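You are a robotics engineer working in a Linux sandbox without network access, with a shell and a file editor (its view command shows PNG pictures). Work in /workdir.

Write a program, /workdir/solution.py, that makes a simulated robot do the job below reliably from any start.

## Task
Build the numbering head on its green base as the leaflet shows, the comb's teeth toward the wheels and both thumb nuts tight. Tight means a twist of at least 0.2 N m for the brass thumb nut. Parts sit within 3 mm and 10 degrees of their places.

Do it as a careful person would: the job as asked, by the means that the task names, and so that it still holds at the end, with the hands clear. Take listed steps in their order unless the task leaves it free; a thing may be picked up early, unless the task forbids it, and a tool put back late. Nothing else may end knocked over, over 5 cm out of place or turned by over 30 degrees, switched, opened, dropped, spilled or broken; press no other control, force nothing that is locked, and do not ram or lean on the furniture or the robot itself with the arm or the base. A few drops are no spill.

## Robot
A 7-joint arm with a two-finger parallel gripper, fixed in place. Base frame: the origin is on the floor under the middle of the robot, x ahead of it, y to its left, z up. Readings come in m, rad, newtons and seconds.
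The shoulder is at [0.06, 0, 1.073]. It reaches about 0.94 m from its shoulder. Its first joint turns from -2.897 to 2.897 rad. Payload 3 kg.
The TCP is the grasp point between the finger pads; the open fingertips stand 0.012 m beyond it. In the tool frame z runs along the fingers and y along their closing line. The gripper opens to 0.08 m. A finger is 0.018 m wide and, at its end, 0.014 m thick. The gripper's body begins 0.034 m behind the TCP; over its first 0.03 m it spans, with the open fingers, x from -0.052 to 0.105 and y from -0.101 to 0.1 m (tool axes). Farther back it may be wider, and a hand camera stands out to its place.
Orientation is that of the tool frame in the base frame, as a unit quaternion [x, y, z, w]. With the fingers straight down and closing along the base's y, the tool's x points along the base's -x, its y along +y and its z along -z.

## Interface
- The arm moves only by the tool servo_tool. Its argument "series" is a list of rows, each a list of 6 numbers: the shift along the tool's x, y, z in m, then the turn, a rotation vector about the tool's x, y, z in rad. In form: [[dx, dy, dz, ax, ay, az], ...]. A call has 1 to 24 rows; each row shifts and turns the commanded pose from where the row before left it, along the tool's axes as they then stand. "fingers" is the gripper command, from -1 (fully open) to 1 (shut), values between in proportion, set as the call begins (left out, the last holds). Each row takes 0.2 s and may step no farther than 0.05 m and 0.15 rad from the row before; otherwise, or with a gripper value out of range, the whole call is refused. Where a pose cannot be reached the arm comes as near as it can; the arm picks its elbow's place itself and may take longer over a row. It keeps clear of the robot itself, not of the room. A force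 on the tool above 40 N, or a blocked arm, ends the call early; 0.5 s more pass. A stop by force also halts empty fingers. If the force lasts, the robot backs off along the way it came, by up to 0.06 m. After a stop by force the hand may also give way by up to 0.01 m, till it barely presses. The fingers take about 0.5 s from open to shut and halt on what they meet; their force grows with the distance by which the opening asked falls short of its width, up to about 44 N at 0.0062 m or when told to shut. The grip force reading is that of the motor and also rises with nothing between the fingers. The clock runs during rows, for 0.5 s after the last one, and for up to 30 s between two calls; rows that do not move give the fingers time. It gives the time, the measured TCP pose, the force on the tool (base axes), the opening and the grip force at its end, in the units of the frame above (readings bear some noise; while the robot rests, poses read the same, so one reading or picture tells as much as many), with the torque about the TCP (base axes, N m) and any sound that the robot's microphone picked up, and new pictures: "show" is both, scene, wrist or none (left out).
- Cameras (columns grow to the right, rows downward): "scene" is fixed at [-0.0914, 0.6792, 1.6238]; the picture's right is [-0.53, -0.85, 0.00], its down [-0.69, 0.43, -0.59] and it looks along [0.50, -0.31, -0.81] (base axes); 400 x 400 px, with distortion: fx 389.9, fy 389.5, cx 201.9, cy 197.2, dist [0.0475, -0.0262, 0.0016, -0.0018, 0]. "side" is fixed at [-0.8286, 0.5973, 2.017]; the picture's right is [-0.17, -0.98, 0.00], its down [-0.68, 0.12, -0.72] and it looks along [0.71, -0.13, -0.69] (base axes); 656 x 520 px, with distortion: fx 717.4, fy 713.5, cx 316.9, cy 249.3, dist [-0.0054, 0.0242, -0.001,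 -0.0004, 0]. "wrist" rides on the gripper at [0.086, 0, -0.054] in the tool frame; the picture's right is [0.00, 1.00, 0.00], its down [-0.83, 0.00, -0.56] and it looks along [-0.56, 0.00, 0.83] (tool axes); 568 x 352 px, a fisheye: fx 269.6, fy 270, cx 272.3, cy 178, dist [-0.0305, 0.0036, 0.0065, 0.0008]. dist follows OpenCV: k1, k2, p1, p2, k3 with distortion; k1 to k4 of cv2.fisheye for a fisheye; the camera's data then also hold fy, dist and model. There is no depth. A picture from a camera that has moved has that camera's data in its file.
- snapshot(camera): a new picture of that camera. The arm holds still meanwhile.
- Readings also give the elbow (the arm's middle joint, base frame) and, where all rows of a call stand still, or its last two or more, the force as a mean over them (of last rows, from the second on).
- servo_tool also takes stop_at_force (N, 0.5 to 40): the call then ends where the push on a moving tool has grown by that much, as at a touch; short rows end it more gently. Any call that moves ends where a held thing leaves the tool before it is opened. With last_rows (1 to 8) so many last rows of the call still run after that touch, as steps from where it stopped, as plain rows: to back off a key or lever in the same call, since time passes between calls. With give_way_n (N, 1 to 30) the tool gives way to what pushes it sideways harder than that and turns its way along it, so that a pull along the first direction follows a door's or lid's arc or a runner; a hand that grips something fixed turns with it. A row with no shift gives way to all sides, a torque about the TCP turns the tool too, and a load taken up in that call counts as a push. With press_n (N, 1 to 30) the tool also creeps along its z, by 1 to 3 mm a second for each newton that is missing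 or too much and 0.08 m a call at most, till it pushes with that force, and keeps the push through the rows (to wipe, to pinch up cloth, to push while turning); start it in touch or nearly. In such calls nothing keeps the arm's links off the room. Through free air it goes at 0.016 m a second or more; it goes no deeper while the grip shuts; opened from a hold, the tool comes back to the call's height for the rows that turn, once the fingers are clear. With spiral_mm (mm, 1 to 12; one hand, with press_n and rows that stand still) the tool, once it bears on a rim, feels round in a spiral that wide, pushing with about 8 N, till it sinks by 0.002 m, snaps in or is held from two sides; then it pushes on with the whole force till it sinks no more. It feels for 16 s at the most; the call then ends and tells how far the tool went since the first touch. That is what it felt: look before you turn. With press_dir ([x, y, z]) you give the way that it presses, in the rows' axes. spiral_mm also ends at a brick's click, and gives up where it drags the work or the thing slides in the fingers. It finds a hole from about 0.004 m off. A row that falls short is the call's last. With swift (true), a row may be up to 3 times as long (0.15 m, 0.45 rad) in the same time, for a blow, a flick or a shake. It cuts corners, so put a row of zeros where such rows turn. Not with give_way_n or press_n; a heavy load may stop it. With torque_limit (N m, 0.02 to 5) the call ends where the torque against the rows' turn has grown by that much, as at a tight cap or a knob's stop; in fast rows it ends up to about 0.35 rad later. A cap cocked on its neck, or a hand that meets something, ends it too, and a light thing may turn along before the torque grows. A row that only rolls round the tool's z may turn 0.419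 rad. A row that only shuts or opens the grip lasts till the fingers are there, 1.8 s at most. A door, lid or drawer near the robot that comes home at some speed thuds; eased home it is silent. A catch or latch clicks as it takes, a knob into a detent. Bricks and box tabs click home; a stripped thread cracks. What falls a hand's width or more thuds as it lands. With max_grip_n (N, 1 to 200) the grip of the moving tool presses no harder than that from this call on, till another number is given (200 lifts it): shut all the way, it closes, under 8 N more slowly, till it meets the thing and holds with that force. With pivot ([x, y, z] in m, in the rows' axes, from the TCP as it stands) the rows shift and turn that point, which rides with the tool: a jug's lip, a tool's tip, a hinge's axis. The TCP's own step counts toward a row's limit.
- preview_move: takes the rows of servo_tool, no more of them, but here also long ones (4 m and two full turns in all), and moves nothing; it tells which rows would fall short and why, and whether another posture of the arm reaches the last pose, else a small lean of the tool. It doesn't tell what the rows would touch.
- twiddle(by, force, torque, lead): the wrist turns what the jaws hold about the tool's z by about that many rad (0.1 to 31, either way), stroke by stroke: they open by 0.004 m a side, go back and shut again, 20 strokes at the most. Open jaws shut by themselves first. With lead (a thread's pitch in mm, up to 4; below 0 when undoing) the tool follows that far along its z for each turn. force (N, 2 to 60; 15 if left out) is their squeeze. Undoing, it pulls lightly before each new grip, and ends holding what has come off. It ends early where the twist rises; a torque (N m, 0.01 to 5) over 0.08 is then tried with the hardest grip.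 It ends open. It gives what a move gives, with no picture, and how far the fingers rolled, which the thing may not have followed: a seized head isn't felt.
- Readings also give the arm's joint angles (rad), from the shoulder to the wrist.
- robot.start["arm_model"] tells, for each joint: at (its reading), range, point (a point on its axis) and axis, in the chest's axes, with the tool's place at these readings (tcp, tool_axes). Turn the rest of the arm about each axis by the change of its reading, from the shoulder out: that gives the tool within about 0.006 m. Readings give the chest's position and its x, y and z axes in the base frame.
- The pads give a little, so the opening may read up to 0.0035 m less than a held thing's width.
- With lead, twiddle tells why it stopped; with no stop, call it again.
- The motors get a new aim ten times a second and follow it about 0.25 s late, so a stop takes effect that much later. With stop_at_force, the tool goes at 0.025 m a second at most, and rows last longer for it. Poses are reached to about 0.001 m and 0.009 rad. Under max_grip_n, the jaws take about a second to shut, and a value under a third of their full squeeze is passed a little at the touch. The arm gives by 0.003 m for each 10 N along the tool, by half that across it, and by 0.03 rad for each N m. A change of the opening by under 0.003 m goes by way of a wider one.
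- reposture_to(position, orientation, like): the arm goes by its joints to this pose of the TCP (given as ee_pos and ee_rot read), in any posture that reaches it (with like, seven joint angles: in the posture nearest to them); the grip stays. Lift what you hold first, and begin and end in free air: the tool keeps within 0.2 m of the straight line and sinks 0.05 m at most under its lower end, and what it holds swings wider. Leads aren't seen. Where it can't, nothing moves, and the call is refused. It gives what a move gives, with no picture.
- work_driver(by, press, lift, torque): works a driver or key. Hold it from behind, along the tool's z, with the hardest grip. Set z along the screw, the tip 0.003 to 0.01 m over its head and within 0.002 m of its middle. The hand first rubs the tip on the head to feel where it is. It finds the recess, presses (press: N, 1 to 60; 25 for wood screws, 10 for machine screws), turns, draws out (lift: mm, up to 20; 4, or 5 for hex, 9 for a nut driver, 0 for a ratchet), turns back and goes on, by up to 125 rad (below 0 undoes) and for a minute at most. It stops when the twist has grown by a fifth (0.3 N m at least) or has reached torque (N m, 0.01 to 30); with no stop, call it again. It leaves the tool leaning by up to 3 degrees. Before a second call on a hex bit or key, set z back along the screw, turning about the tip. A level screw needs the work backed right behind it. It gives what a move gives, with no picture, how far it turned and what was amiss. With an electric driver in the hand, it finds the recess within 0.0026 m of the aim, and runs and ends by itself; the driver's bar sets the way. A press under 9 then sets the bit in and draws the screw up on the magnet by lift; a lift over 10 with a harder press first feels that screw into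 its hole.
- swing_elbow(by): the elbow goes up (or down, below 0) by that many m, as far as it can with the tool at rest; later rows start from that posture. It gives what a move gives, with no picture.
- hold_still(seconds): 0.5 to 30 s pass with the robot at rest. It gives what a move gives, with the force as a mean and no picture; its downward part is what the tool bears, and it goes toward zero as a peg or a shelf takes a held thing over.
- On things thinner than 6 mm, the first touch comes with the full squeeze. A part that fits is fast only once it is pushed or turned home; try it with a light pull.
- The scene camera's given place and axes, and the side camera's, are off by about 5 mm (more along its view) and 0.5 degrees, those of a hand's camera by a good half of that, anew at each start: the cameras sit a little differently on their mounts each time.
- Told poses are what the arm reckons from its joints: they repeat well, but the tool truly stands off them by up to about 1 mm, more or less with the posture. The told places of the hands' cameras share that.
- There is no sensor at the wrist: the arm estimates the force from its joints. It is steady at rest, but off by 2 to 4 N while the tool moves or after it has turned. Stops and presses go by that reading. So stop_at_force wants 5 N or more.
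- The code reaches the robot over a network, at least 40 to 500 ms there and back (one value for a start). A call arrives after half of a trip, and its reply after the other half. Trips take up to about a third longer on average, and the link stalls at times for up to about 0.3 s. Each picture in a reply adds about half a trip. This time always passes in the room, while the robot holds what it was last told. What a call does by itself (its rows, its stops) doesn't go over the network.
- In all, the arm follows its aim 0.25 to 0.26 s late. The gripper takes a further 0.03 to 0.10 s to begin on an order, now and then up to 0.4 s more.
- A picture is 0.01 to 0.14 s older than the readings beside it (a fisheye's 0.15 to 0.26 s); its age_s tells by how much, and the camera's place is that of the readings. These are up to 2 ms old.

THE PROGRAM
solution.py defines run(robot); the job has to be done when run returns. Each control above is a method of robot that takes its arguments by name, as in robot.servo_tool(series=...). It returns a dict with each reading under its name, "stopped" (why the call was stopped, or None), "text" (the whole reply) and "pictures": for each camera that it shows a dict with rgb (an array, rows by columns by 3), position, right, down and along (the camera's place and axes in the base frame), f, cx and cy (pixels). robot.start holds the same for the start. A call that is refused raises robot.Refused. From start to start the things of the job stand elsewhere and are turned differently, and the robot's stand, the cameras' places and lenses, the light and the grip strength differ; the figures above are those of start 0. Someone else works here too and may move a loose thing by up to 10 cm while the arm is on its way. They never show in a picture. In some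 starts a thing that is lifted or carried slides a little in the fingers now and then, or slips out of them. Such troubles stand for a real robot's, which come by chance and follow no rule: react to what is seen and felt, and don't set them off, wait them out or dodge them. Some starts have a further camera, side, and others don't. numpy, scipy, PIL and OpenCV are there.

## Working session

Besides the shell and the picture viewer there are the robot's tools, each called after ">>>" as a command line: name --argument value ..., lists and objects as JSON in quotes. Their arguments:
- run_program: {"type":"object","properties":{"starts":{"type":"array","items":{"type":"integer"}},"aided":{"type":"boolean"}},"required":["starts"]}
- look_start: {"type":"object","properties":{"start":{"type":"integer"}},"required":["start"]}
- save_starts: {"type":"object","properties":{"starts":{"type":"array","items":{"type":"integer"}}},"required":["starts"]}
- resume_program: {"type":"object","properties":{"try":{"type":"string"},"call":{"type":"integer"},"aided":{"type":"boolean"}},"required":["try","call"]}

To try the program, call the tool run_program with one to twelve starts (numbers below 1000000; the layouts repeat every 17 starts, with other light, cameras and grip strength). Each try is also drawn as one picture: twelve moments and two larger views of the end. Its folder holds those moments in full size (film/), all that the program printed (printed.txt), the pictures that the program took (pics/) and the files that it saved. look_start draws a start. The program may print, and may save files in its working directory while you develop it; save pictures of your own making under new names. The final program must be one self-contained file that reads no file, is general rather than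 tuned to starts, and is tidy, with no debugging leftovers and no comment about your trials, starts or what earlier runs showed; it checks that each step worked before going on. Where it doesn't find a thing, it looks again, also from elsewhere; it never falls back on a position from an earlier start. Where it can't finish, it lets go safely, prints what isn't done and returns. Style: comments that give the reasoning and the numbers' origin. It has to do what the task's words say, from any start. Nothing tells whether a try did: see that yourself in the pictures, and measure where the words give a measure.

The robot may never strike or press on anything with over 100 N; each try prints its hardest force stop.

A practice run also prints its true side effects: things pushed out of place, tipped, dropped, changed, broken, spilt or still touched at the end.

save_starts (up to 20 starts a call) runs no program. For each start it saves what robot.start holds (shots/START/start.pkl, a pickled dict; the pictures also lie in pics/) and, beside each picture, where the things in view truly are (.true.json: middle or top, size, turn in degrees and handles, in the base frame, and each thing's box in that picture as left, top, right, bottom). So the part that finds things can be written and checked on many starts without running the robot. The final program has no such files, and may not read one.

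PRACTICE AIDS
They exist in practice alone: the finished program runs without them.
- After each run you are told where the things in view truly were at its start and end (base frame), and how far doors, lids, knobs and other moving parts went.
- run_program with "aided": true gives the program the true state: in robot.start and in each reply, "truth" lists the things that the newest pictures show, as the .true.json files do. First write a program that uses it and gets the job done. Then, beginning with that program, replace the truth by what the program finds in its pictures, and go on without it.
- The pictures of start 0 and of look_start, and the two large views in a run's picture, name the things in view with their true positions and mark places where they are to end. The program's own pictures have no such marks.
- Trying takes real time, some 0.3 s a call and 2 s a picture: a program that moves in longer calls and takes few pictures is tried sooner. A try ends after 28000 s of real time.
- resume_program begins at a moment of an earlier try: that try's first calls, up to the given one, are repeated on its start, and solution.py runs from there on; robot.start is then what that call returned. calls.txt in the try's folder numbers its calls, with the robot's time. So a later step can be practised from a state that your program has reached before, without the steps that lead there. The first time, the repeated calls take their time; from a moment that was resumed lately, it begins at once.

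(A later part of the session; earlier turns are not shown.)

View /workdir/view/a.png

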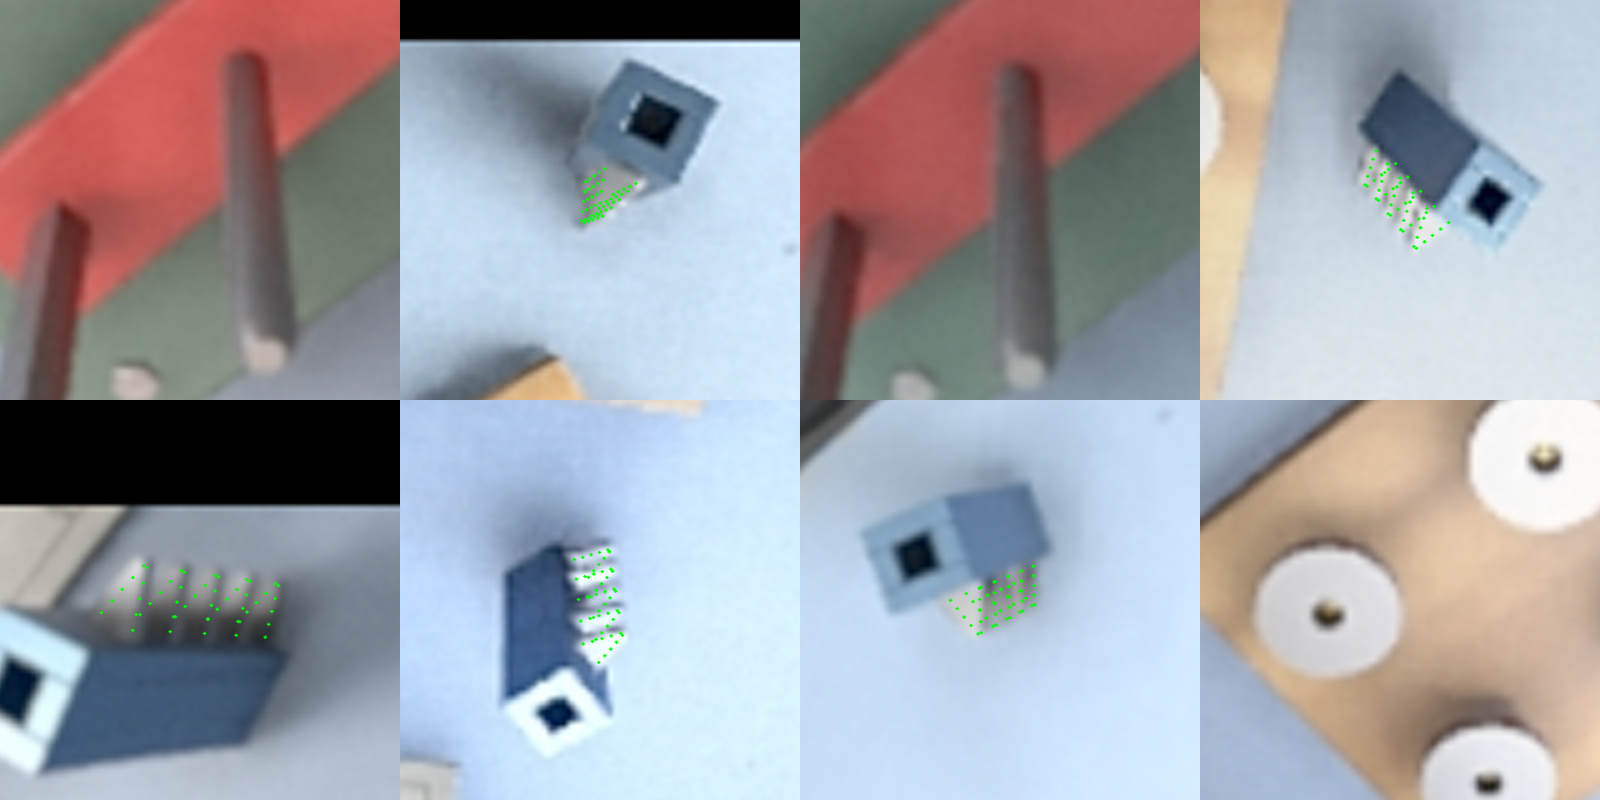

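```bash
cd /workdir; ls; ls src dev runs; wc -l src/*; cat src/p1_basics.py src/p2_view.py
```

```text
c1.py
c2.py
c3.py
c4.py
c5.py
cal9.pkl
cal_avg.pkl
cal_cam.pkl
cal_mix.pkl
cal_tcp.pkl
cal_x.pkl
dev
geo.py
lab.py
lay.py
m1.py
m2.py
m2b.py
m3.py
m4.py
m5.py
o1.txt
o2.txt
pics
rows.pkl
runs
sheet.py
shots
solution.py
src
start0
t_base.py
view
dev:
arm0.py
rec.py
t1.py
t2.py
t3.py

runs:
002_start11
003_start0
006_start0
007_start0
008_start0
009_start1
009_start11
009_start12
009_start15
009_start19
009_start2
009_start25
009_start27
009_start3
009_start6
009_start7
009_start8

src:
p1_basics.py
p2_view.py
p3_shape.py
p4_arm.py
p5_parts.py
   87 src/p1_basics.py
   89 src/p2_view.py
  113 src/p3_shape.py
   56 src/p4_arm.py
   69 src/p5_parts.py
  414 total
import cv2
import numpy as np
from scipy.spatial.transform import Rotation

MM = 0.001
UP = np.array([0.0, 0.0, 1.0])
STILL = [0.0] * 6
FAINT = 4.0  # grey levels per pixel: a slope of this size counts as half an edge


class Trouble(Exception):
    """A step did not work."""


def unit(v):
    v = np.asarray(v, float)
    return v / np.maximum(np.linalg.norm(v, axis=-1, keepdims=True), 1e-12)


def turn(vector):
    return Rotation.from_rotvec(vector).as_matrix()


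def turn_z(angle):
    c, s = np.cos(angle), np.sin(angle)
    return np.array([[c, -s, 0], [s, c, 0], [0, 0, 1.0]])


def rotvec(R):
    return Rotation.from_matrix(R).as_rotvec()


def wrap(angle):
    return (angle + np.pi) % (2 * np.pi) - np.pi


def bearing(v):
    return float(np.arctan2(v[1], v[0]))


def heading(angle):
    return np.array([np.cos(angle), np.sin(angle), 0.0])


def flat_distance(a, b):
    return float(np.hypot(a[0] - b[0], a[1] - b[1]))


def at_height(p, z):
    return np.array([p[0], p[1], z])


def swing(a, b):
    """The rotation vector of the shortest turn from direction a to direction b."""
    axis = np.cross(a, b)
    return unit(axis) * np.arctan2(np.linalg.norm(axis), np.dot(a, b))


def tool_axes(yaw, pitch=0.0):
    """Fingers down with the camera looking toward yaw; a positive pitch raises the camera."""
    return turn_z(yaw) @ np.diag([-1.0, 1.0, -1.0]) @ turn([0, pitch, 0])


class Frame:
    """A rigid placement: origin p, and axes as the columns of R."""

    def __init__(self, p=(0, 0, 0), R=np.eye(3)):
        self.p, self.R = np.array(p, float), np.array(R, float)

    def __matmul__(self, other):
        return Frame(self.p + self.R @ other.p, self.R @ other.R)

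    def inverse(self):
        return Frame(-self.R.T @ self.p, self.R.T)

    def out(self, points):
        return np.asarray(points, float) @ self.R.T + self.p

    def into(self, points):
        return (np.asarray(points, float) - self.p) @ self.R

    def moved(self, shift):
        return Frame(self.p + shift, self.R)

    def nudged(self, d):
        """Shifted by d[:3] and turned by d[3:], both in its own axes."""
        return self @ Frame(d[:3], turn(d[3:6]))


def hand_boxes(opening):
    """The hand as boxes (low corner, high corner) in the tool frame: fingers, body, camera."""
    h = opening / 2 / MM
    fingers = [[(-9.5, h, -6), (9.5, h + 14, 12)], [(-11, h + 2, -34), (11, h + 26, -5)]]
    fingers += [[(lo[0], -hi[1], lo[2]), (hi[0], -lo[1], hi[2])] for lo, hi in fingers]
    return MM * np.array(fingers + [[(-52, -101, -200), (30, 101, -34)], [(30, -35, -200), (105, 35, -34)]])


class View:
    """A picture, its lens, and the camera's frame (axes: right, down, along)."""

    def __init__(self, picture):
        self.rgb = np.asarray(picture["rgb"], np.float32)
        axes = np.array([picture[k] for k in ("right", "down", "along")], float).T
        self.eye = Frame(picture["position"], Rotation.from_matrix(axes).as_matrix())
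        self.focal = np.array([picture["f"], picture.get("fy", picture["f"])])
        self.centre = np.array([picture["cx"], picture["cy"]])
        self.dist = np.r_[picture.get("dist", []), np.zeros(5)][:5]
        self.fisheye = picture.get("model") == "fisheye"
        # How far each pixel sees before something known is in the way.
        self.depth = np.zeros(self.rgb.shape[:2], np.float32)
        self.depth[2:-2, 2:-2] = 10
        # Blur mixes light, not pixel values, so edges are placed truly only with gamma undone.
        light = cv2.GaussianBlur((self.rgb / 255) ** 2.2, (0, 0), 0.6)
        self.slopes = [cv2.Scharr(light, -1, dx, 1 - dx) / 32 for dx in (1, 0)]
        self.faint = FAINT * 2.2 / 255 * (cv2.GaussianBlur(light.mean(2), (0, 0), 1.5) + 0.003) ** (1.2 / 2.2)

    def project(self, q):
        """The pixels of points given in the camera's frame."""
        k = self.dist
        if self.fisheye:
            r = np.maximum(np.hypot(q[..., 0], q[..., 1]), 1e-9)
            a = np.minimum(np.arctan2(r, q[..., 2]), 1.5)
            bent = a * np.polyval([k[3], k[2], k[1], k[0], 1], a * a)
            return q[..., :2] * (bent / r)[..., None] * self.focal + self.centre
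        x, y = (np.clip(q[..., i] / np.maximum(q[..., 2], 1e-6), -1.2, 1.2) for i in (0, 1))
        r2 = x * x + y * y
        s = np.polyval([k[4], k[1], k[0], 1], r2)
        xy = np.stack([x * s + 2 * k[2] * x * y + k[3] * (r2 + 2 * x * x),
                       y * s + 2 * k[3] * x * y + k[2] * (r2 + 2 * y * y)], -1)
        return xy * self.focal + self.centre

    def rays(self, pixels):
        """The directions, in its own frame, in which the fisheye sees these pixels."""
        xy = (np.asarray(pixels, float) - self.centre) / self.focal
        k, bent = self.dist, np.linalg.norm(xy, axis=-1, keepdims=True)
        a = bent
        for _ in range(6):
            a = bent / np.polyval([k[3], k[2], k[1], k[0], 1], a * a)
        return np.concatenate([unit(xy) * np.sin(a), np.cos(a)], -1)

    def ride(self, tool, mount, opening):
        """Puts the camera on the hand, and notes what the hand and the lens's dark rim hide."""
        self.tool, self.eye = tool, tool @ mount
        height, width = self.depth.shape
        rays = self.rays(np.dstack(np.meshgrid(np.arange(0.5, width, 2), np.arange(0.5, height, 2))))
        depth = np.where(rays[..., 2] > 0.49, 10.0, 0.0)
        for box in hand_boxes(opening)[:-1]:
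            planes = (box + [[-MM], [MM]] - mount.p)[:, None, None] / (rays @ mount.R.T + 1e-9)
            near, far = planes.min(0).max(-1), planes.max(0).min(-1)
            depth = np.where(near < far, np.minimum(depth, near), depth)
        depth = cv2.resize(depth.astype(np.float32), (width, height), interpolation=cv2.INTER_NEAREST)
        self.depth = np.minimum(self.depth, cv2.erode(depth, np.ones((3, 3))))
        return self

    @staticmethod
    def read(image, pixels, how=cv2.INTER_LINEAR):
        uv = np.asarray(pixels, np.float32)
        flat = np.resize(uv.reshape(-1, 2), (uv.size // 2048 + 1, 1024, 2))
        values = cv2.remap(image, flat, None, how).reshape(-1, *image.shape[2:])
        return values[:uv.size // 2].reshape(uv.shape[:-1] + image.shape[2:])

    def locate(self, q):
        """The pixels of points in the camera's frame, and whether the camera can see them."""
        pixels = self.project(q)
        return pixels, np.linalg.norm(q, axis=-1) < self.read(self.depth, pixels, cv2.INTER_NEAREST)

    def colours(self, points):
        pixels, seen = self.locate(self.eye.into(points))
        return self.read(self.rgb, pixels), seen

    def edge(self, pixels, normals, how=cv2.INTER_LINEAR):
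        """The slope across these normals, and how clearly (-1 to 1) an edge runs that way."""
        gx, gy = (self.read(s, pixels, how) for s in self.slopes)
        across = ((gx * normals[..., :1] + gy * normals[..., 1:]) ** 2).sum(-1)
        whole = (gx * gx + gy * gy).sum(-1)
        return np.sqrt(across), (2 * across - whole) / (whole + self.read(self.faint, pixels) ** 2 + 1e-12)
```

```bash
cd /workdir; cat src/p3_shape.py src/p4_arm.py src/p5_parts.py
```

```text
def polygon(radius, sides=32, x=0.0, y=0.0, start=0.0):
    angles = start + np.arange(sides) * 2 * np.pi / sides
    return np.c_[x + radius * np.cos(angles), y + radius * np.sin(angles)]


def rectangle(half_x, half_y, x=0.0):
    return np.array([(1, 1), (-1, 1), (-1, -1), (1, -1)]) * (half_x, half_y) + (x, 0)


class Shape:
    """Points along a thing's edges, each with its direction and the two faces that meet there.

    Measures are given in mm, from the middle of the top face."""

    def __init__(self):
        self.rows = np.zeros((0, 13))

    def line(self, a, b, face, other, smooth=False):
        n = max(1, round(np.linalg.norm(b - a) / 2.5))
        points = a + np.outer((np.arange(n) + 0.5) / n, b - a)
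        rest = np.tile(np.r_[unit(b - a), face, other, smooth], (n, 1))
        self.rows = np.r_[self.rows, np.c_[points * MM, rest]]

    def rim(self, corners, z=0.0):
        for a, b in zip(corners, np.roll(corners, -1, 0)):
            self.line(at_height(a, z), at_height(b, z), UP, UP)
        return self

    def prism(self, corners, top, bottom, ends=True):
        """Sides with many corners count as round: only their outline shows."""
        corners = np.c_[corners, np.zeros(len(corners))]
        for before, a, b in zip(np.roll(corners, 1, 0), corners, np.roll(corners, -1, 0)):
            side = np.cross(unit(b - a), UP)
            self.line(a + UP * top, a + UP * bottom, np.cross(unit(a - before), UP), side, len(corners) > 4)
            if ends:
                self.line(a + UP * top, b + UP * top, UP, side)
                self.line(a + UP * bottom, b + UP * bottom, -UP, side)
        return self

    def facing(self, eye):
        """The points and directions of the edges that are turned toward an eye at this place."""
        points, tangents, face, other = (self.rows[:, i:i + 3] for i in (0, 3, 6, 9))
        a, b = (((eye - points) * normal).sum(1) > 0 for normal in (face, other))
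        shown = np.where(self.rows[:, 12] > 0, a ^ b, a | b)
        return points[shown], tangents[shown]


def draw(shape, view, frame):
    """For a shape placed in the camera's frame: its visible points, their pixels and normals."""
    points, tangents = shape.facing(frame.inverse().p)
    pixels, seen = view.locate(frame.out(points))
    way = unit(view.project(frame.out(points + 1e-4 * tangents)) - pixels)
    return points[seen], pixels[seen], way[seen, ::-1] * (1, -1)


def match(view, pixels, normals, reach):
    """How far along its normal each pixel is from the likeliest edge, and how clear that edge is."""
    steps = np.arange(-reach - 0.5, reach + 0.6, 0.5)
    slope, clear = view.edge(pixels[:, None] + normals[:, None] * steps[:, None], normals[:, None], cv2.INTER_CUBIC)
    before, middle, after = slope[:, :-2], slope[:, 1:-1], slope[:, 2:]
    clear = np.where((middle >= before) & (middle > after), clear[:, 1:-1], 0)
    best = np.arange(len(pixels)), np.argmax(clear * np.exp(-0.5 * (steps[1:-1] / reach) ** 2), 1)
    bend = np.minimum(before - 2 * middle + after, -1e-9)[best]
    return steps[1:-1][best[1]] + np.clip(0.25 * (before - after)[best] / bend, -0.5, 0.5), np.maximum(clear[best], 0)


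def slide(view, pixels, normals, reach):
    """The shift, within reach, that lays a whole outline best on the picture's edges."""
    steps = np.arange(-reach, reach + 1)
    shifts = np.dstack(np.meshgrid(steps, steps)).reshape(-1, 2)
    clear = view.edge(pixels + shifts[:, None], normals)[1].sum(1)
    return shifts[np.argmax(clear * (1 - 0.1 * (shifts ** 2).sum(1) / reach ** 2))]


def solve(shape, views, seen_as, sigma, reaches):
    """Fits the numbers x, of spread sigma, so that seen_as(x, i) lays the shape on the edges of view i."""
    sigma = np.asarray(sigma, float)
    x, free = np.zeros(len(sigma)), np.flatnonzero(sigma)
    for reach in reaches:
        slopes, misses, weights = [], [], []
        for i, view in enumerate(views):
            points, pixels, normals = draw(shape, view, seen_as(x, i))
            shift = slide(view, pixels, normals, reach) if reach > 3 else np.zeros(2)
            miss, weight = match(view, pixels + shift, normals, min(reach, 3))
            moved = [view.project(seen_as(x + 0.01 * d, i).out(points)) for d in np.diag(sigma)[free]]
            slopes.append(((np.array(moved) - pixels) * normals).sum(2).T / 0.01)
            misses.append(miss + normals @ shift)
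            weights.append(weight ** 2)
        J, miss, weight = map(np.concatenate, (slopes, misses, weights))
        step = np.zeros(len(free))
        for scale in np.geomspace(reach, 0.25 * min(reach, 4), 8):
            # Neighbouring points err alike, so each counts as good to 1 pixel only.
            w = weight / (1 + ((miss - J @ step) / scale) ** 2)
            step = np.linalg.solve(J.T @ (J * w[:, None]) + np.eye(len(free)), J.T @ (w * miss) - x[free] / sigma[free])
        x[free] += step * sigma[free]
    return x


def support(shape, views, frame):
    """The share of a placed shape's visible edges that the pictures bear out."""
    found = []
    for view in views:
        miss, clear = match(view, *draw(shape, view, view.eye.inverse() @ frame)[1:], 1.5)
        found.append(clear * np.exp(-0.5 * (miss / 0.7) ** 2))
    found = np.concatenate(found)
    return float(found.sum() / max(len(found), 30))


def fit(shape, views, frame, sigma, reaches=(4, 3, 2, 1.5, 1.5)):
    x = solve(shape, views, lambda x, i: views[i].eye.inverse() @ frame.nudged(x), sigma, reaches)
    return frame.nudged(x)


class Arm:
    """Moves the tool to poses in the base frame, takes pictures and keeps the newest readings."""

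    def __init__(self, robot):
        self.robot = robot
        self.take_over(robot.start)
        model = robot.start["arm_model"]
        self.shoulder = np.array(robot.start["chest position"]) + model["point"][1]
        self.mount = self.pose.inverse() @ View(robot.start["pictures"]["wrist"]).eye

    @property
    def pose(self):
        return Frame(self.now["ee_pos"], Rotation.from_quat(self.now["ee_rot"]).as_matrix())

    def take_over(self, reply):
        """Goes on from the readings after a call whose commanded pose isn't known."""
        self.now = reply
        self.aim, self.settled = self.pose, 1

    def rows(self, goals, step):
        """Rows along straight lines from the commanded pose through the goals."""
        rows, at = [], self.aim
        for goal in goals:
            shift, spin = goal.p - at.p, rotvec(at.R.T @ goal.R)
            n = int(np.ceil(max(np.linalg.norm(shift) / step, np.linalg.norm(spin) / 0.145, 1)))
            rows += [np.r_[(at.R @ turn(spin * i / n)).T @ shift / n, spin / n].tolist() for i in range(n)]
            at = goal
        return rows

    def go(self, *goals, step=0.048, still=0, **options):
        """Moves through the goals, and tells whether the tool arrived."""
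        rows = self.rows(goals, step) + [STILL] * still
        for i in range(0, len(rows), 24):
            self.now = self.robot.servo_tool(series=rows[i:i + 24], **options)
            if self.now["stopped"]:
                break
        miss = goals[-1].inverse() @ self.pose
        error = np.r_[miss.p, rotvec(miss.R)]
        if self.now["stopped"] or np.linalg.norm(error[:3]) > 6 * MM or np.linalg.norm(error[3:]) > 0.04:
            self.take_over(self.now)
            return False
        self.settled = min(self.settled + 1, 4)
        self.aim = goals[-1].nudged(error / self.settled)
        return True

    def look(self):
        view = View(self.robot.snapshot(camera="wrist")["pictures"]["wrist"])
        view.tool, view.opening = self.pose, self.now["opening"]
        view.eye = view.tool @ self.mount
        return view

    def aimed_at(self, point, distance, R):
        """The tool's pose that has this point in the middle of the picture."""
        return Frame(point - R @ self.mount.out([0, 0, distance]), R)


class Kind:
    """What is known of one sort of part: measures in mm from the middle of its top face."""

    def __init__(self, name, outline, height, holes, rests, repeats):
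        self.name, self.outline, self.height, self.rests = name, outline, height * MM, rests * MM
        self.repeats = repeats      # how often its outline repeats in a full turn; 0 for round
        self.radius = np.linalg.norm(outline, axis=1).max() * MM
        self.shape = Shape().prism(outline, 0, -height)
        for hole in holes:
            self.shape.rim(hole)
        middles = np.r_[outline, (outline + np.roll(outline, 1, 0)) / 2]
        self.face = np.c_[0.75 * middles, np.zeros(len(middles))] * MM

    def spins(self):
        """Turns about its axis that are about 3 mm apart at its rim."""
        return np.arange(0, 2 * np.pi / self.repeats, 3 * MM / self.radius) if self.repeats else [0.0]


SAW = np.hstack([polygon(15.5, 10), polygon(12.9, 10, start=0.11)]).reshape(-1, 2)
RATCHET = Kind("black ratchet", SAW, 4, [polygon(4.4, 12)], 25, 10)
STEEL = Kind("steel wheel", polygon(19), 8, [polygon(4.4, 12)], 29, 0)
BRASS = Kind("brass wheel", polygon(19), 8, [polygon(4.4, 12)], 29, 0)
SLEEVE = Kind("sleeve", polygon(10, 24), 70, [polygon(3.4, 12)], 70, 0)
COMB = Kind("comb", rectangle(10, 10), 70, [rectangle(4.4, 4.4)], 70, 4)
PLATE = Kind("top plate", rectangle(58, 16), 6, [polygon(4.4, 12), polygon(3.6, 12, 43), polygon(3.6, 12, -43)], 22, 2)
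NUT = Kind("thumb nut", polygon(13.2, 24), 14, [polygon(3.1, 12)], 14, 0)


def top_grid(frame, half_x, half_y, cell):
    """Points that cover a level rectangle around a frame, as a picture's rows and columns."""
    x, y = np.meshgrid(np.arange(-half_x, half_x, cell), np.arange(-half_y, half_y, cell))
    return frame.out(np.dstack([x, y, 0 * x]))


def edge_field(views, grid):
    """How clearly and which way edges run in the grid's plane, with their angles doubled.

    Edges that aren't in that plane fall apart from view to view and average out."""
    field, count = 0, 0
    for view in views:
        colours, seen = view.colours(grid)
        gx, gy = (cv2.Scharr(colours, -1, dx, 1 - dx) / 32 for dx in (1, 0))
        xx, yy, xy = (cv2.GaussianBlur((a * b).sum(2), (0, 0), 0.7) for a, b in ((gx, gx), (gy, gy), (gx, gy)))
        field = field + np.dstack([xx - yy, 2 * xy]) * (seen / (xx + yy + 2 * FAINT ** 2))[..., None]
        count = count + seen
    return np.float32(field / np.maximum(count, min(len(views), 2))[..., None])


def outline_matches(kind, views, area, half_x, half_y, most):
    """The placements in the area's plane where the kind's top face fits the edges best."""
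    cell = 1.5 * MM
    grid = top_grid(area, half_x, half_y, cell)
    field = edge_field(views, grid)
    rows = kind.shape.rows
    rows = rows[rows[:, 8] > 0.5]
    n = int(kind.radius / cell) + 2
    scores = []
    for spin in kind.spins():
        x, y = np.round(rows[:, :3] @ turn_z(spin).T / cell + n).astype(int).T[:2]
        angle = 2 * (np.arctan2(rows[:, 4], rows[:, 3]) + spin)
        stencil = np.zeros((2, 2 * n + 1, 2 * n + 1), np.float32)
        np.add.at(stencil, (slice(None), y, x), -np.array([np.cos(angle), np.sin(angle)]) / len(rows))
        scores.append(sum(cv2.filter2D(field[..., i], -1, stencil[i]) for i in (0, 1)))
    best, spin = np.max(scores, 0), np.array(kind.spins())[np.argmax(scores, 0)]
    peaks = np.argwhere((best > 0.2) & (best == cv2.dilate(best, np.ones((15, 15)))))
    peaks = sorted(map(tuple, peaks), key=lambda at: -best[at])[:most]
    return [(Frame(grid[at], area.R @ turn_z(spin[at])), best[at]) for at in peaks]
```

```bash
cd /workdir; cat dev/t3.py dev/rec.py lab.py c1.py
```

```text
def topview(v,centre,half,res,z):
    n=int(round(half/res)); g=np.arange(-n,n+1)*res
    X,Y=np.meshgrid(centre[0]+g,centre[1]+g); P=np.stack([X,Y,np.full_like(X,z)],-1)
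    uv=v.project(P)
    return v.read(uv),v.sees(uv)&(v.eye.into(P)[...,2]>0),X,Y
def find_base(views):
    res=0.004; tot=0
    for v in views:
        im,ok,X,Y=topview(v,(0.45,0.3),0.45,res,0.766)
        L=np.log(im+12)
        red=np.clip((L[...,0]-L[...,1]-0.2)/0.3,0,1)*np.clip((L[...,2]-L[...,1]+0.45)/0.2,0,1)*ok
        green=np.clip(2*L[...,1]-L[...,0]-L[...,2],-0.1,0.5)*ok*(L[...,0]-L[...,1]<0.1)
        g=np.arange(-30,31)*res; U,V=np.meshgrid(g,g); best=[]
        for yaw in np.radians(np.arange(0,180,7.5)):
            u=abs(U*np.cos(yaw)+V*np.sin(yaw)); w=abs(-U*np.sin(yaw)+V*np.cos(yaw))
            bar=(u<0.056)&(w<0.014); rim=(u<0.068)&(w<0.044)&(w>0.02); out=(u<0.095)&(w<0.075)&((u>0.08)|(w>0.06))
            f=lambda a,k: cv2.filter2D(a.astype(np.float32),-1,(k/k.sum()).astype(np.float32))
            best.append(np.maximum(f(red,bar)-f(red,rim),0)*np.maximum(f(green,rim)-f(green,out),0))
        tot=tot+np.array(best)
    k,i,j=np.unravel_index(tot.argmax(),tot.shape)
    print('base',X[i,j],Y[i,j],k*7.5,tot.max())
    return Frame((X[i,j],Y[i,j],0.77),turn_z(np.radians(k*7.5)))
def run(robot):
    a=Arm(robot)
    views=[View(p) for n,p in robot.start['pictures'].items() if n!='wrist']
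    B=find_base(views); az=bearing(B.p-a.shoulder)
    def shot(tag,pt,d,yaw,pitch):
        ok=a.go(a.aimed_at(pt,d,tool_axes(yaw,pitch)),still=2)
        v=a.look(); robot.note(tag,B.p,bearing(B.R[:,0]))
        if not ok: print(tag,'short',a.now['stopped'])
        return v
    views.append(shot('high',B.p,0.48,az,0.3))
    B=find_base(views)
    out=bearing(B.R[:,1]); out=out if np.cos(out-az)>0 else out+np.pi; out=az+wrap(out-az)
    S=Frame(at_height(B.p,0.74),turn_z(out))
    for y in (-0.22,0.03,0.28):
        shot('survey',S.out([0.0,y,0]),0.36,out,0.35)
    for y,dy in ((0.2,-0.6),(-0.14,0.6)):
        shot('survey2',S.out([0.0,y,0]),0.38,out+dy,0.1)
    for dy,pi,d in ((0,0.45,0.24),(-1.4,0,0.19),(0,0,0.19),(1.4,0,0.19),(2.4,0.1,0.2)):
        shot('cal',B.p+UP*0.03,d,out+dy,pi)


import pickle as _pickle, time as _time
class _Rec:
    def __init__(s, robot):
        s._r = robot; s.start = robot.start; s.Refused = robot.Refused; s.log = [('start', {}, robot.start)]; s.notes=[]
        s.truth = robot.start.get('truth')
    def __getattr__(s, name):
        f = getattr(s._r, name)
        def call(**k):
            r = f(**k); s.log.append((name, k, r))
            if r.get('truth'): s.truth = r['truth']
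            return r
        return call
    def note(s, *a): s.notes.append((len(s.log)-1,)+a)
_run = run
def run(robot):
    global REC
    REC = _Rec(robot)
    try: _run(REC)
    finally:
        _pickle.dump((REC.log, REC.notes), open('log.pkl', 'wb'))
"""Offline helpers: load the source pieces and recorded tries."""
import pickle,glob,json,sys,time
for f in sorted(glob.glob('/workdir/src/p*.py')): exec(compile(open(f).read(),f,'exec'))
def load(run):
    return pickle.load(open(f'/workdir/runs/{run}/log.pkl','rb'))
def pose_of(r): return Frame(r['ee_pos'],Rotation.from_quat(r['ee_rot']).as_matrix())
def view_at(log,i,mount=None):
    j=i
    while 'ee_pos' not in log[j][2]: j-=1
    v=View(log[i][2]['pictures']['wrist'])
    if mount is None: mount=pose_of(log[0][2]).inverse()@View(log[0][2]['pictures']['wrist']).eye
    v.mount=mount; v.opening=log[j][2]['opening']; v.ride(pose_of(log[j][2]),mount,v.opening)
    return v
def sheet(ims,name='a',cols=2):
    ims=[np.ascontiguousarray(np.clip(i,0,255).astype(np.uint8)) for i in ims]
    while len(ims)%cols: ims.append(ims[0]*0)
    cv2.imwrite(f'/workdir/view/{name}.png',np.vstack([np.hstack(ims[k:k+cols]) for k in range(0,len(ims),cols)])[...,::-1])
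def label(im,t):
    im=np.ascontiguousarray(np.clip(im,0,255).astype(np.uint8)); cv2.putText(im,str(t),(5,18),0,0.55,(255,255,0),1); return im
R9=[f'009_start{s}' for s in (1,2,3,6,7,8,11,12,15,19,25,27)]

def overlay(view,shape,frame,zoom=4,half=None,text=''):
    pts,px,n=draw(shape,view,view.eye.inverse()@frame)
    c=px.mean(0) if len(px) else view.centre
    half=half or 50
    M=np.float32([[zoom,0,(half-c[0])*zoom],[0,zoom,(half-c[1])*zoom]])
    im=cv2.warpAffine(view.rgb,M,(int(2*half*zoom),)*2,flags=cv2.INTER_CUBIC)
    im=label(255*(np.clip(im,0,255)/255)**0.75,text)
    for p in px: cv2.circle(im,tuple(np.round((p*zoom+M[:,2])*8).astype(int).tolist()),8,(0,255,0),-1,cv2.LINE_AA,3)
    return im
np.set_printoptions(linewidth=200,suppress=True,precision=2)
exec(open('/workdir/lab.py').read())
BS=Shape().rim(rectangle(57.7,15.8))
for x in (-60,60):
    for y in (-36,36): BS.rim(polygon(4.0,12,x,y),-3.9)
BS.prism(polygon(4,32),76,8,ends=False)
def calibrate(views,base,mount,shape=BS):
    n=len(views)
    def seen_as(x,i): return (views[i].tool.moved(x[12+3*i:15+3*i])@mount.nudged(x[6:12])).inverse()@base.nudged(x)
    x=solve(shape,views,seen_as,[.01,.01,.005,0,0,.05]+[.003]*3+[.006]*3+[.0003]*(3*n),(18,10,5,3,2,1.5,1.5))
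    return base.nudged(x),mount.nudged(x[6:12]),x
if __name__=='__main__':
  out={}; ims=[]
  for r in R9:
    log,notes=load(r); views=[view_at(log,n[0]) for n in notes]
    t=time.time()
    b=Frame(notes[-1][2],turn_z(notes[-1][3]))
    b=fit(BS,views[:4],b,[.01,.01,.005,0,0,.1],(12,8,4,3,2))
    s0=support(BS,views[:4],b)
    B,M,x=calibrate(views[6:],b,views[0].mount)
    for v in views: v.eye=v.tool@M
    print(r,'%.1fs'%(time.time()-t),B.p*1e3,'%.2f'%np.degrees(bearing(B.R[:,0])),M.p*1e3,x[9:12]*1e3,'E %.2f'%(x[12:].std()*1e3),'sup %.2f'%s0,np.array([support(BS,[v],B) for v in views]))
    B2,M2,x=calibrate(views[1:4]+views[7:10],b,views[0].mount)
    print('      4 views',(B2.p-B.p)*1e3,(M2.p-M.p)*1e3)
    out[r]=(B.p,B.R,M.p,M.R); ims.append(overlay(views[8],BS,B,2,110,r))
  pickle.dump(out,open('cal9.pkl','wb')); sheet(ims,cols=4)
```

```bash
cd /workdir; cat c3.py c4.py dev/t1.py dev/t2.py; ls start0 start0/pics view | head -80
```

```text
exec(open('/workdir/lab.py').read())
cal=pickle.load(open('cal9.pkl','rb'))
KN={'ratchet':RATCHET,'steel':STEEL,'letter':BRASS,'sleeve':SLEEVE,'comb':COMB,'plate':PLATE,'nut':NUT}
def kind_of(t): return [k for n,k in KN.items() if n in t['name']][0]
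def true_frame(t):
    k=kind_of(t); y=np.radians(t['yaw']); c=np.array(t['centre'])+UP*k.height/2
    if k is COMB: c=c-0.006*heading(y)
    return Frame(c,turn_z(y))
def all_truth(log):
    T={}
    for _,_,r in log:
        for t in r.get('truth',[]): T.setdefault((t['name'],tuple(np.round(t['centre'],2))),t)
    out=[]
    for t in T.values():
        if all(flat_distance(t['centre'],u['centre'])>0.01 for u in out): out.append(t)
    return out
if __name__=='__main__':
  rows=[]
  for r in R9:
    log,notes=load(r); M=Frame(*cal[r][2:]); B=Frame(*cal[r][:2]); views=[view_at(log,n[0],M) for n in notes]
    T=all_truth(log); V=views[1:4]; t0=time.time(); line=r
    for kind in (RATCHET,STEEL,SLEEVE,COMB,PLATE,NUT):
        area=Frame(B.p+UP*(kind.rests-0.03),B.R)
        good,bad=[],[]
        for f,sc in outline_matches(kind,V,area,0.5,0.35,14 if kind.rests in (.025,.029) else 8):
            g=fit(kind.shape,V,f,[.002,.002,.001,0,0,.1*bool(kind.repeats)],(3,2,1.5)); su=support(kind.shape,V,g)
            m=[t for t in T if np.linalg.norm(true_frame(t).p-g.p)<0.005 and (kind_of(t) is kind or (kind is STEEL and kind_of(t) is BRASS))]
            cols=[np.median(c[s],0) for c,s in (v.colours(g.out(kind.face)) for v in V) if s.mean()>0.6]
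            rows.append((r,kind.name,kind_of(m[0]).name if m else None,sc,su,cols,g.p-true_frame(m[0]).p if m else B.into(g.p)))
            (good if m else bad).append((sc,su))
        good=np.array(good).reshape(-1,2); bad=np.array(bad+[(0,0)])
        line+=' | %s %d %s>%s'%(kind.name[-5:],len(good),good.min(0) if len(good) else '',bad.max(0))
    print(line,'%.1fs'%(time.time()-t0))
  pickle.dump(rows,open('rows.pkl','wb'))
  for k in KN.values():
    e=np.array([x[6] for x in rows if x[2]==k.name])*1e3; print(k.name,e.mean(0),e.std(0))
exec(open('/workdir/c3.py').read().split("if __name__")[0])
import itertools
def printed_points(views):
    sift, marks = cv2.SIFT_create(), []
    for view in views:
        keys, looks = sift.detectAndCompute(np.uint8(view.rgb.mean(2)), np.uint8(view.depth > 1))
        marks.append((view.eye.p, view.rays([k.pt for k in keys]) @ view.eye.R.T, looks))
    points = []
    for (p, u, a), (q, v, b) in itertools.combinations(marks, 2):
        for m, runner_up in cv2.BFMatcher().knnMatch(a, b, k=2):
            s, t = u[m.queryIdx], v[m.trainIdx]
            across = np.cross(s, t)
            if m.distance < 0.8 * runner_up.distance and np.linalg.norm(across) > 0.15:
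                far, other, gap = np.linalg.solve(np.c_[s, -t, unit(across)], q - p)
                if min(far, other) > 0.05 and abs(gap) < 2 * MM:
                    points.append(p + far * s)
    return np.array(points)
ims=[]
for r in R9:
    log,notes=load(r); M=Frame(*cal[r][2:]); B=Frame(*cal[r][:2]); views=[view_at(log,n[0],M) for n in notes]
    t0=time.time()
    P=printed_points(views[:4]+views[6:]); P=P[(P[:,2]>0.755)&(np.linalg.norm(B.into(P)[:,:2],axis=1)>0.09)&(np.linalg.norm(P-B.p,axis=1)<0.7)]
    rng=np.random.default_rng(0); best=[]
    for a,b,c in rng.choice(P,(600,3)):
        n=unit(np.cross(b-a,c-a)); on=P[abs((P-a)@n)<0.003]
        if 0.05<abs(n[2])<0.85 and len(on)>len(best): best=on
    c=best.mean(0); n=np.linalg.svd(best-c)[2][2]; n*=np.sign(n[2])
    x=unit(np.cross(UP,n)); F=Frame(c,np.c_[x,np.cross(n,x),n]); F=F.nudged([0,(0.74-c[2])/F.R[2,1],0,0,0,0]); q=F.into(best)
    print(r,len(P),len(best),'lean %.1f'%np.degrees(np.arccos(n[2])),'dir %.1f'%np.degrees(bearing(n)),'w %.3f'%np.ptp(q[:,0]),np.sort(q[:,0])[[0,2,-3,-1]]*1e3,'h',np.sort(q[:,1])[[0,-3,-1]]*1e3,'base',F.into(at_height(B.p,.74))*1e3,'%.1fs'%(time.time()-t0))
    v=View(log[0][2]['pictures']['scene']); im=label(v.rgb,r)
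    for p in v.project(v.eye.into(best)): cv2.circle(im,tuple(p.astype(int).tolist()),1,(0,255,0),-1)
    ims.append(im)
sheet(ims,cols=4)
def run(robot):
    a=Arm(robot)
    T=robot.start['truth']
    rat=[t for t in T if 'ratchet' in t['name']]; wh=[t for t in T if 'steel' in t['name']]; br=[t for t in T if 'letter' in t['name']]
    seq=[x for pair in zip(rat,wh) for x in pair]+br
    for k,t in enumerate(seq):
        c=np.array(t['centre']); az=bearing(c-[0.06,0,0]); R=tool_axes(az)
        a.go(Frame(at_height(a.pose.p,0.92),a.aim.R),tag='up') if k else None
        a.go(Frame(at_height(c,0.92),R),fingers=fing(0.056),tag='over')
        a.go(Frame(at_height(c,0.80),R),still=2,tag='hover')
        if k<2 or k==10: a.snap(f'hover{k}')
        a.go(Frame(c+UP*0.006,R),step=0.015,tag='down')
        a.grip(1,rows=1,**({'max_grip_n':20} if k>=4 else {}))
        if k<2: print(a.now['text'])
        a.go(Frame(at_height(c,0.80),R),step=0.015,tag='lift')
        a.go(Frame(at_height(c,0.90),R),tag='lift')
        R=tool_axes(np.radians(90))
        a.go(Frame(BASE.out([0,0,0.13]),R),tag='carry')
        a.go(Frame(BASE.out([0,0,0.098]),R),step=0.015,still=2,tag='above')
        a.snap(f'above{k}'); a.near(BASE.p)
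        a.go(Frame(BASE.out([0,0,max(0.054,0.012*(k//2)+0.004*(k%2)+0.012)]),R),step=0.005,stop_at_force=8,tag='thread')
        if k<2 or a.now['stopped']: print(a.now['text'])
        a.grip(fing(0.05))
        if k<2: print(a.now['text'])
        a.go(Frame(BASE.out([0,0,0.11]),R),step=0.02,still=2,tag='off')
        a.snap(f'off{k}'); a.near(BASE.p)
def run(robot):
    a=Arm(robot)
    a.go(Frame(BASE.out([0,0,0.17]),a.aim.R),tag='up')
    def take(p,R,w,name,hover=0.04):
        a.go(Frame(at_height(a.pose.p,0.95),a.aim.R),tag='up')
        a.go(Frame(at_height(p,0.95)-R[:,2]*[1,1,0]*hover,R),fingers=fing(w),tag='over')
        a.go(Frame(p-R[:,2]*hover,R),still=2,tag='hover'); a.snap('hover'+name)
        a.go(Frame(p,R),step=0.015,tag='down')
        a.grip(1,rows=1,max_grip_n=200)
        a.go(Frame(p+UP*0.03,R),step=0.015,tag='lift')
        a.go(Frame(at_height(p,0.95)-R[:,2]*[1,1,0]*hover,R),tag='lift')
    def put(p,R,z0,name,w):
        a.go(Frame(at_height(p,0.95),R),tag='carry')
        a.go(Frame(at_height(p,z0),R),step=0.015,still=2,tag='above'); a.snap('above'+name); a.near(p,0.02)
        a.go(Frame(p,R),step=0.005,stop_at_force=8,tag='thread')
        if a.now['stopped']: print(a.now['text'])
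        if w is None: return
        a.grip(fing(w))
        a.go(Frame(p-R[:,2]*0.04,R),step=0.02,still=2,tag='off'); a.snap('off'+name); a.near(p,0.02)
    take(np.array([0.3615,0.338,0.80]),tool_axes(np.radians(45)),0.05,'sleeve')
    put(BASE.out([-0.043,0,0.061]),tool_axes(2.3535),0.77+0.084+0.06+0.006,'sleeve',0.036)
    y=np.radians(95); c=np.array([0.4255,0.750,0.80])-0.006*heading(y)
    take(c,tool_axes(y,-0.45)@turn_z(np.pi),0.05,'comb') if False else take(c,tool_axes(y,0.45),0.05,'comb')
    put(BASE.out([0.043,0,0.061]),tool_axes(2.3535-np.pi,0.45),0.77+0.084+0.06+0.006,'comb',0.036)
    take(np.array([0.6195,0.317,0.765]),tool_axes(np.radians(-53)),0.056,'plate')
    put(BASE.out([0,0,0.0795]),tool_axes(2.3535-np.pi),0.77+0.084+0.016,'plate',0.048)
    for k,(c,u) in enumerate((([0.4785,0.072,0.755],-0.043),([0.6985,0.245,0.755],0.043))):
        take(np.array(c),tool_axes(0.3),0.055,f'nut{k}')
        put(BASE.out([u,0,0.084+0.015-0.004]),tool_axes(0.8),0.77+0.084+0.015+0.008,f'nut{k}',None)
        a.snap(f'on{k}'); a.near(BASE.out([u,0,0]),0.01)
        for i in range(4):
            a.now=robot.twiddle(by=31,force=15,torque=0.3,lead=1.0); a.aim=a.pose
            print(a.now['text'][:1500]); print([x for x in a.now])
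            a.snap(f'tw{k}{i}'); a.near(BASE.out([u,0,0]),0.01)
            if a.now['stopped']: break
        a.go(Frame(at_height(a.pose.p,0.90),a.aim.R),tag='up')
start0:
pics

start0/pics:
000_scene.json
000_scene.png
000_side.json
000_side.png
000_wrist.json
000_wrist.png

view:
a.png
all0.png
all1.png
all2.png
allw0.png
allw1.png
b.png
c.png
lay0.png
lay1.png
s0_scene.png
s0_side.png
s0_wrist.png
```

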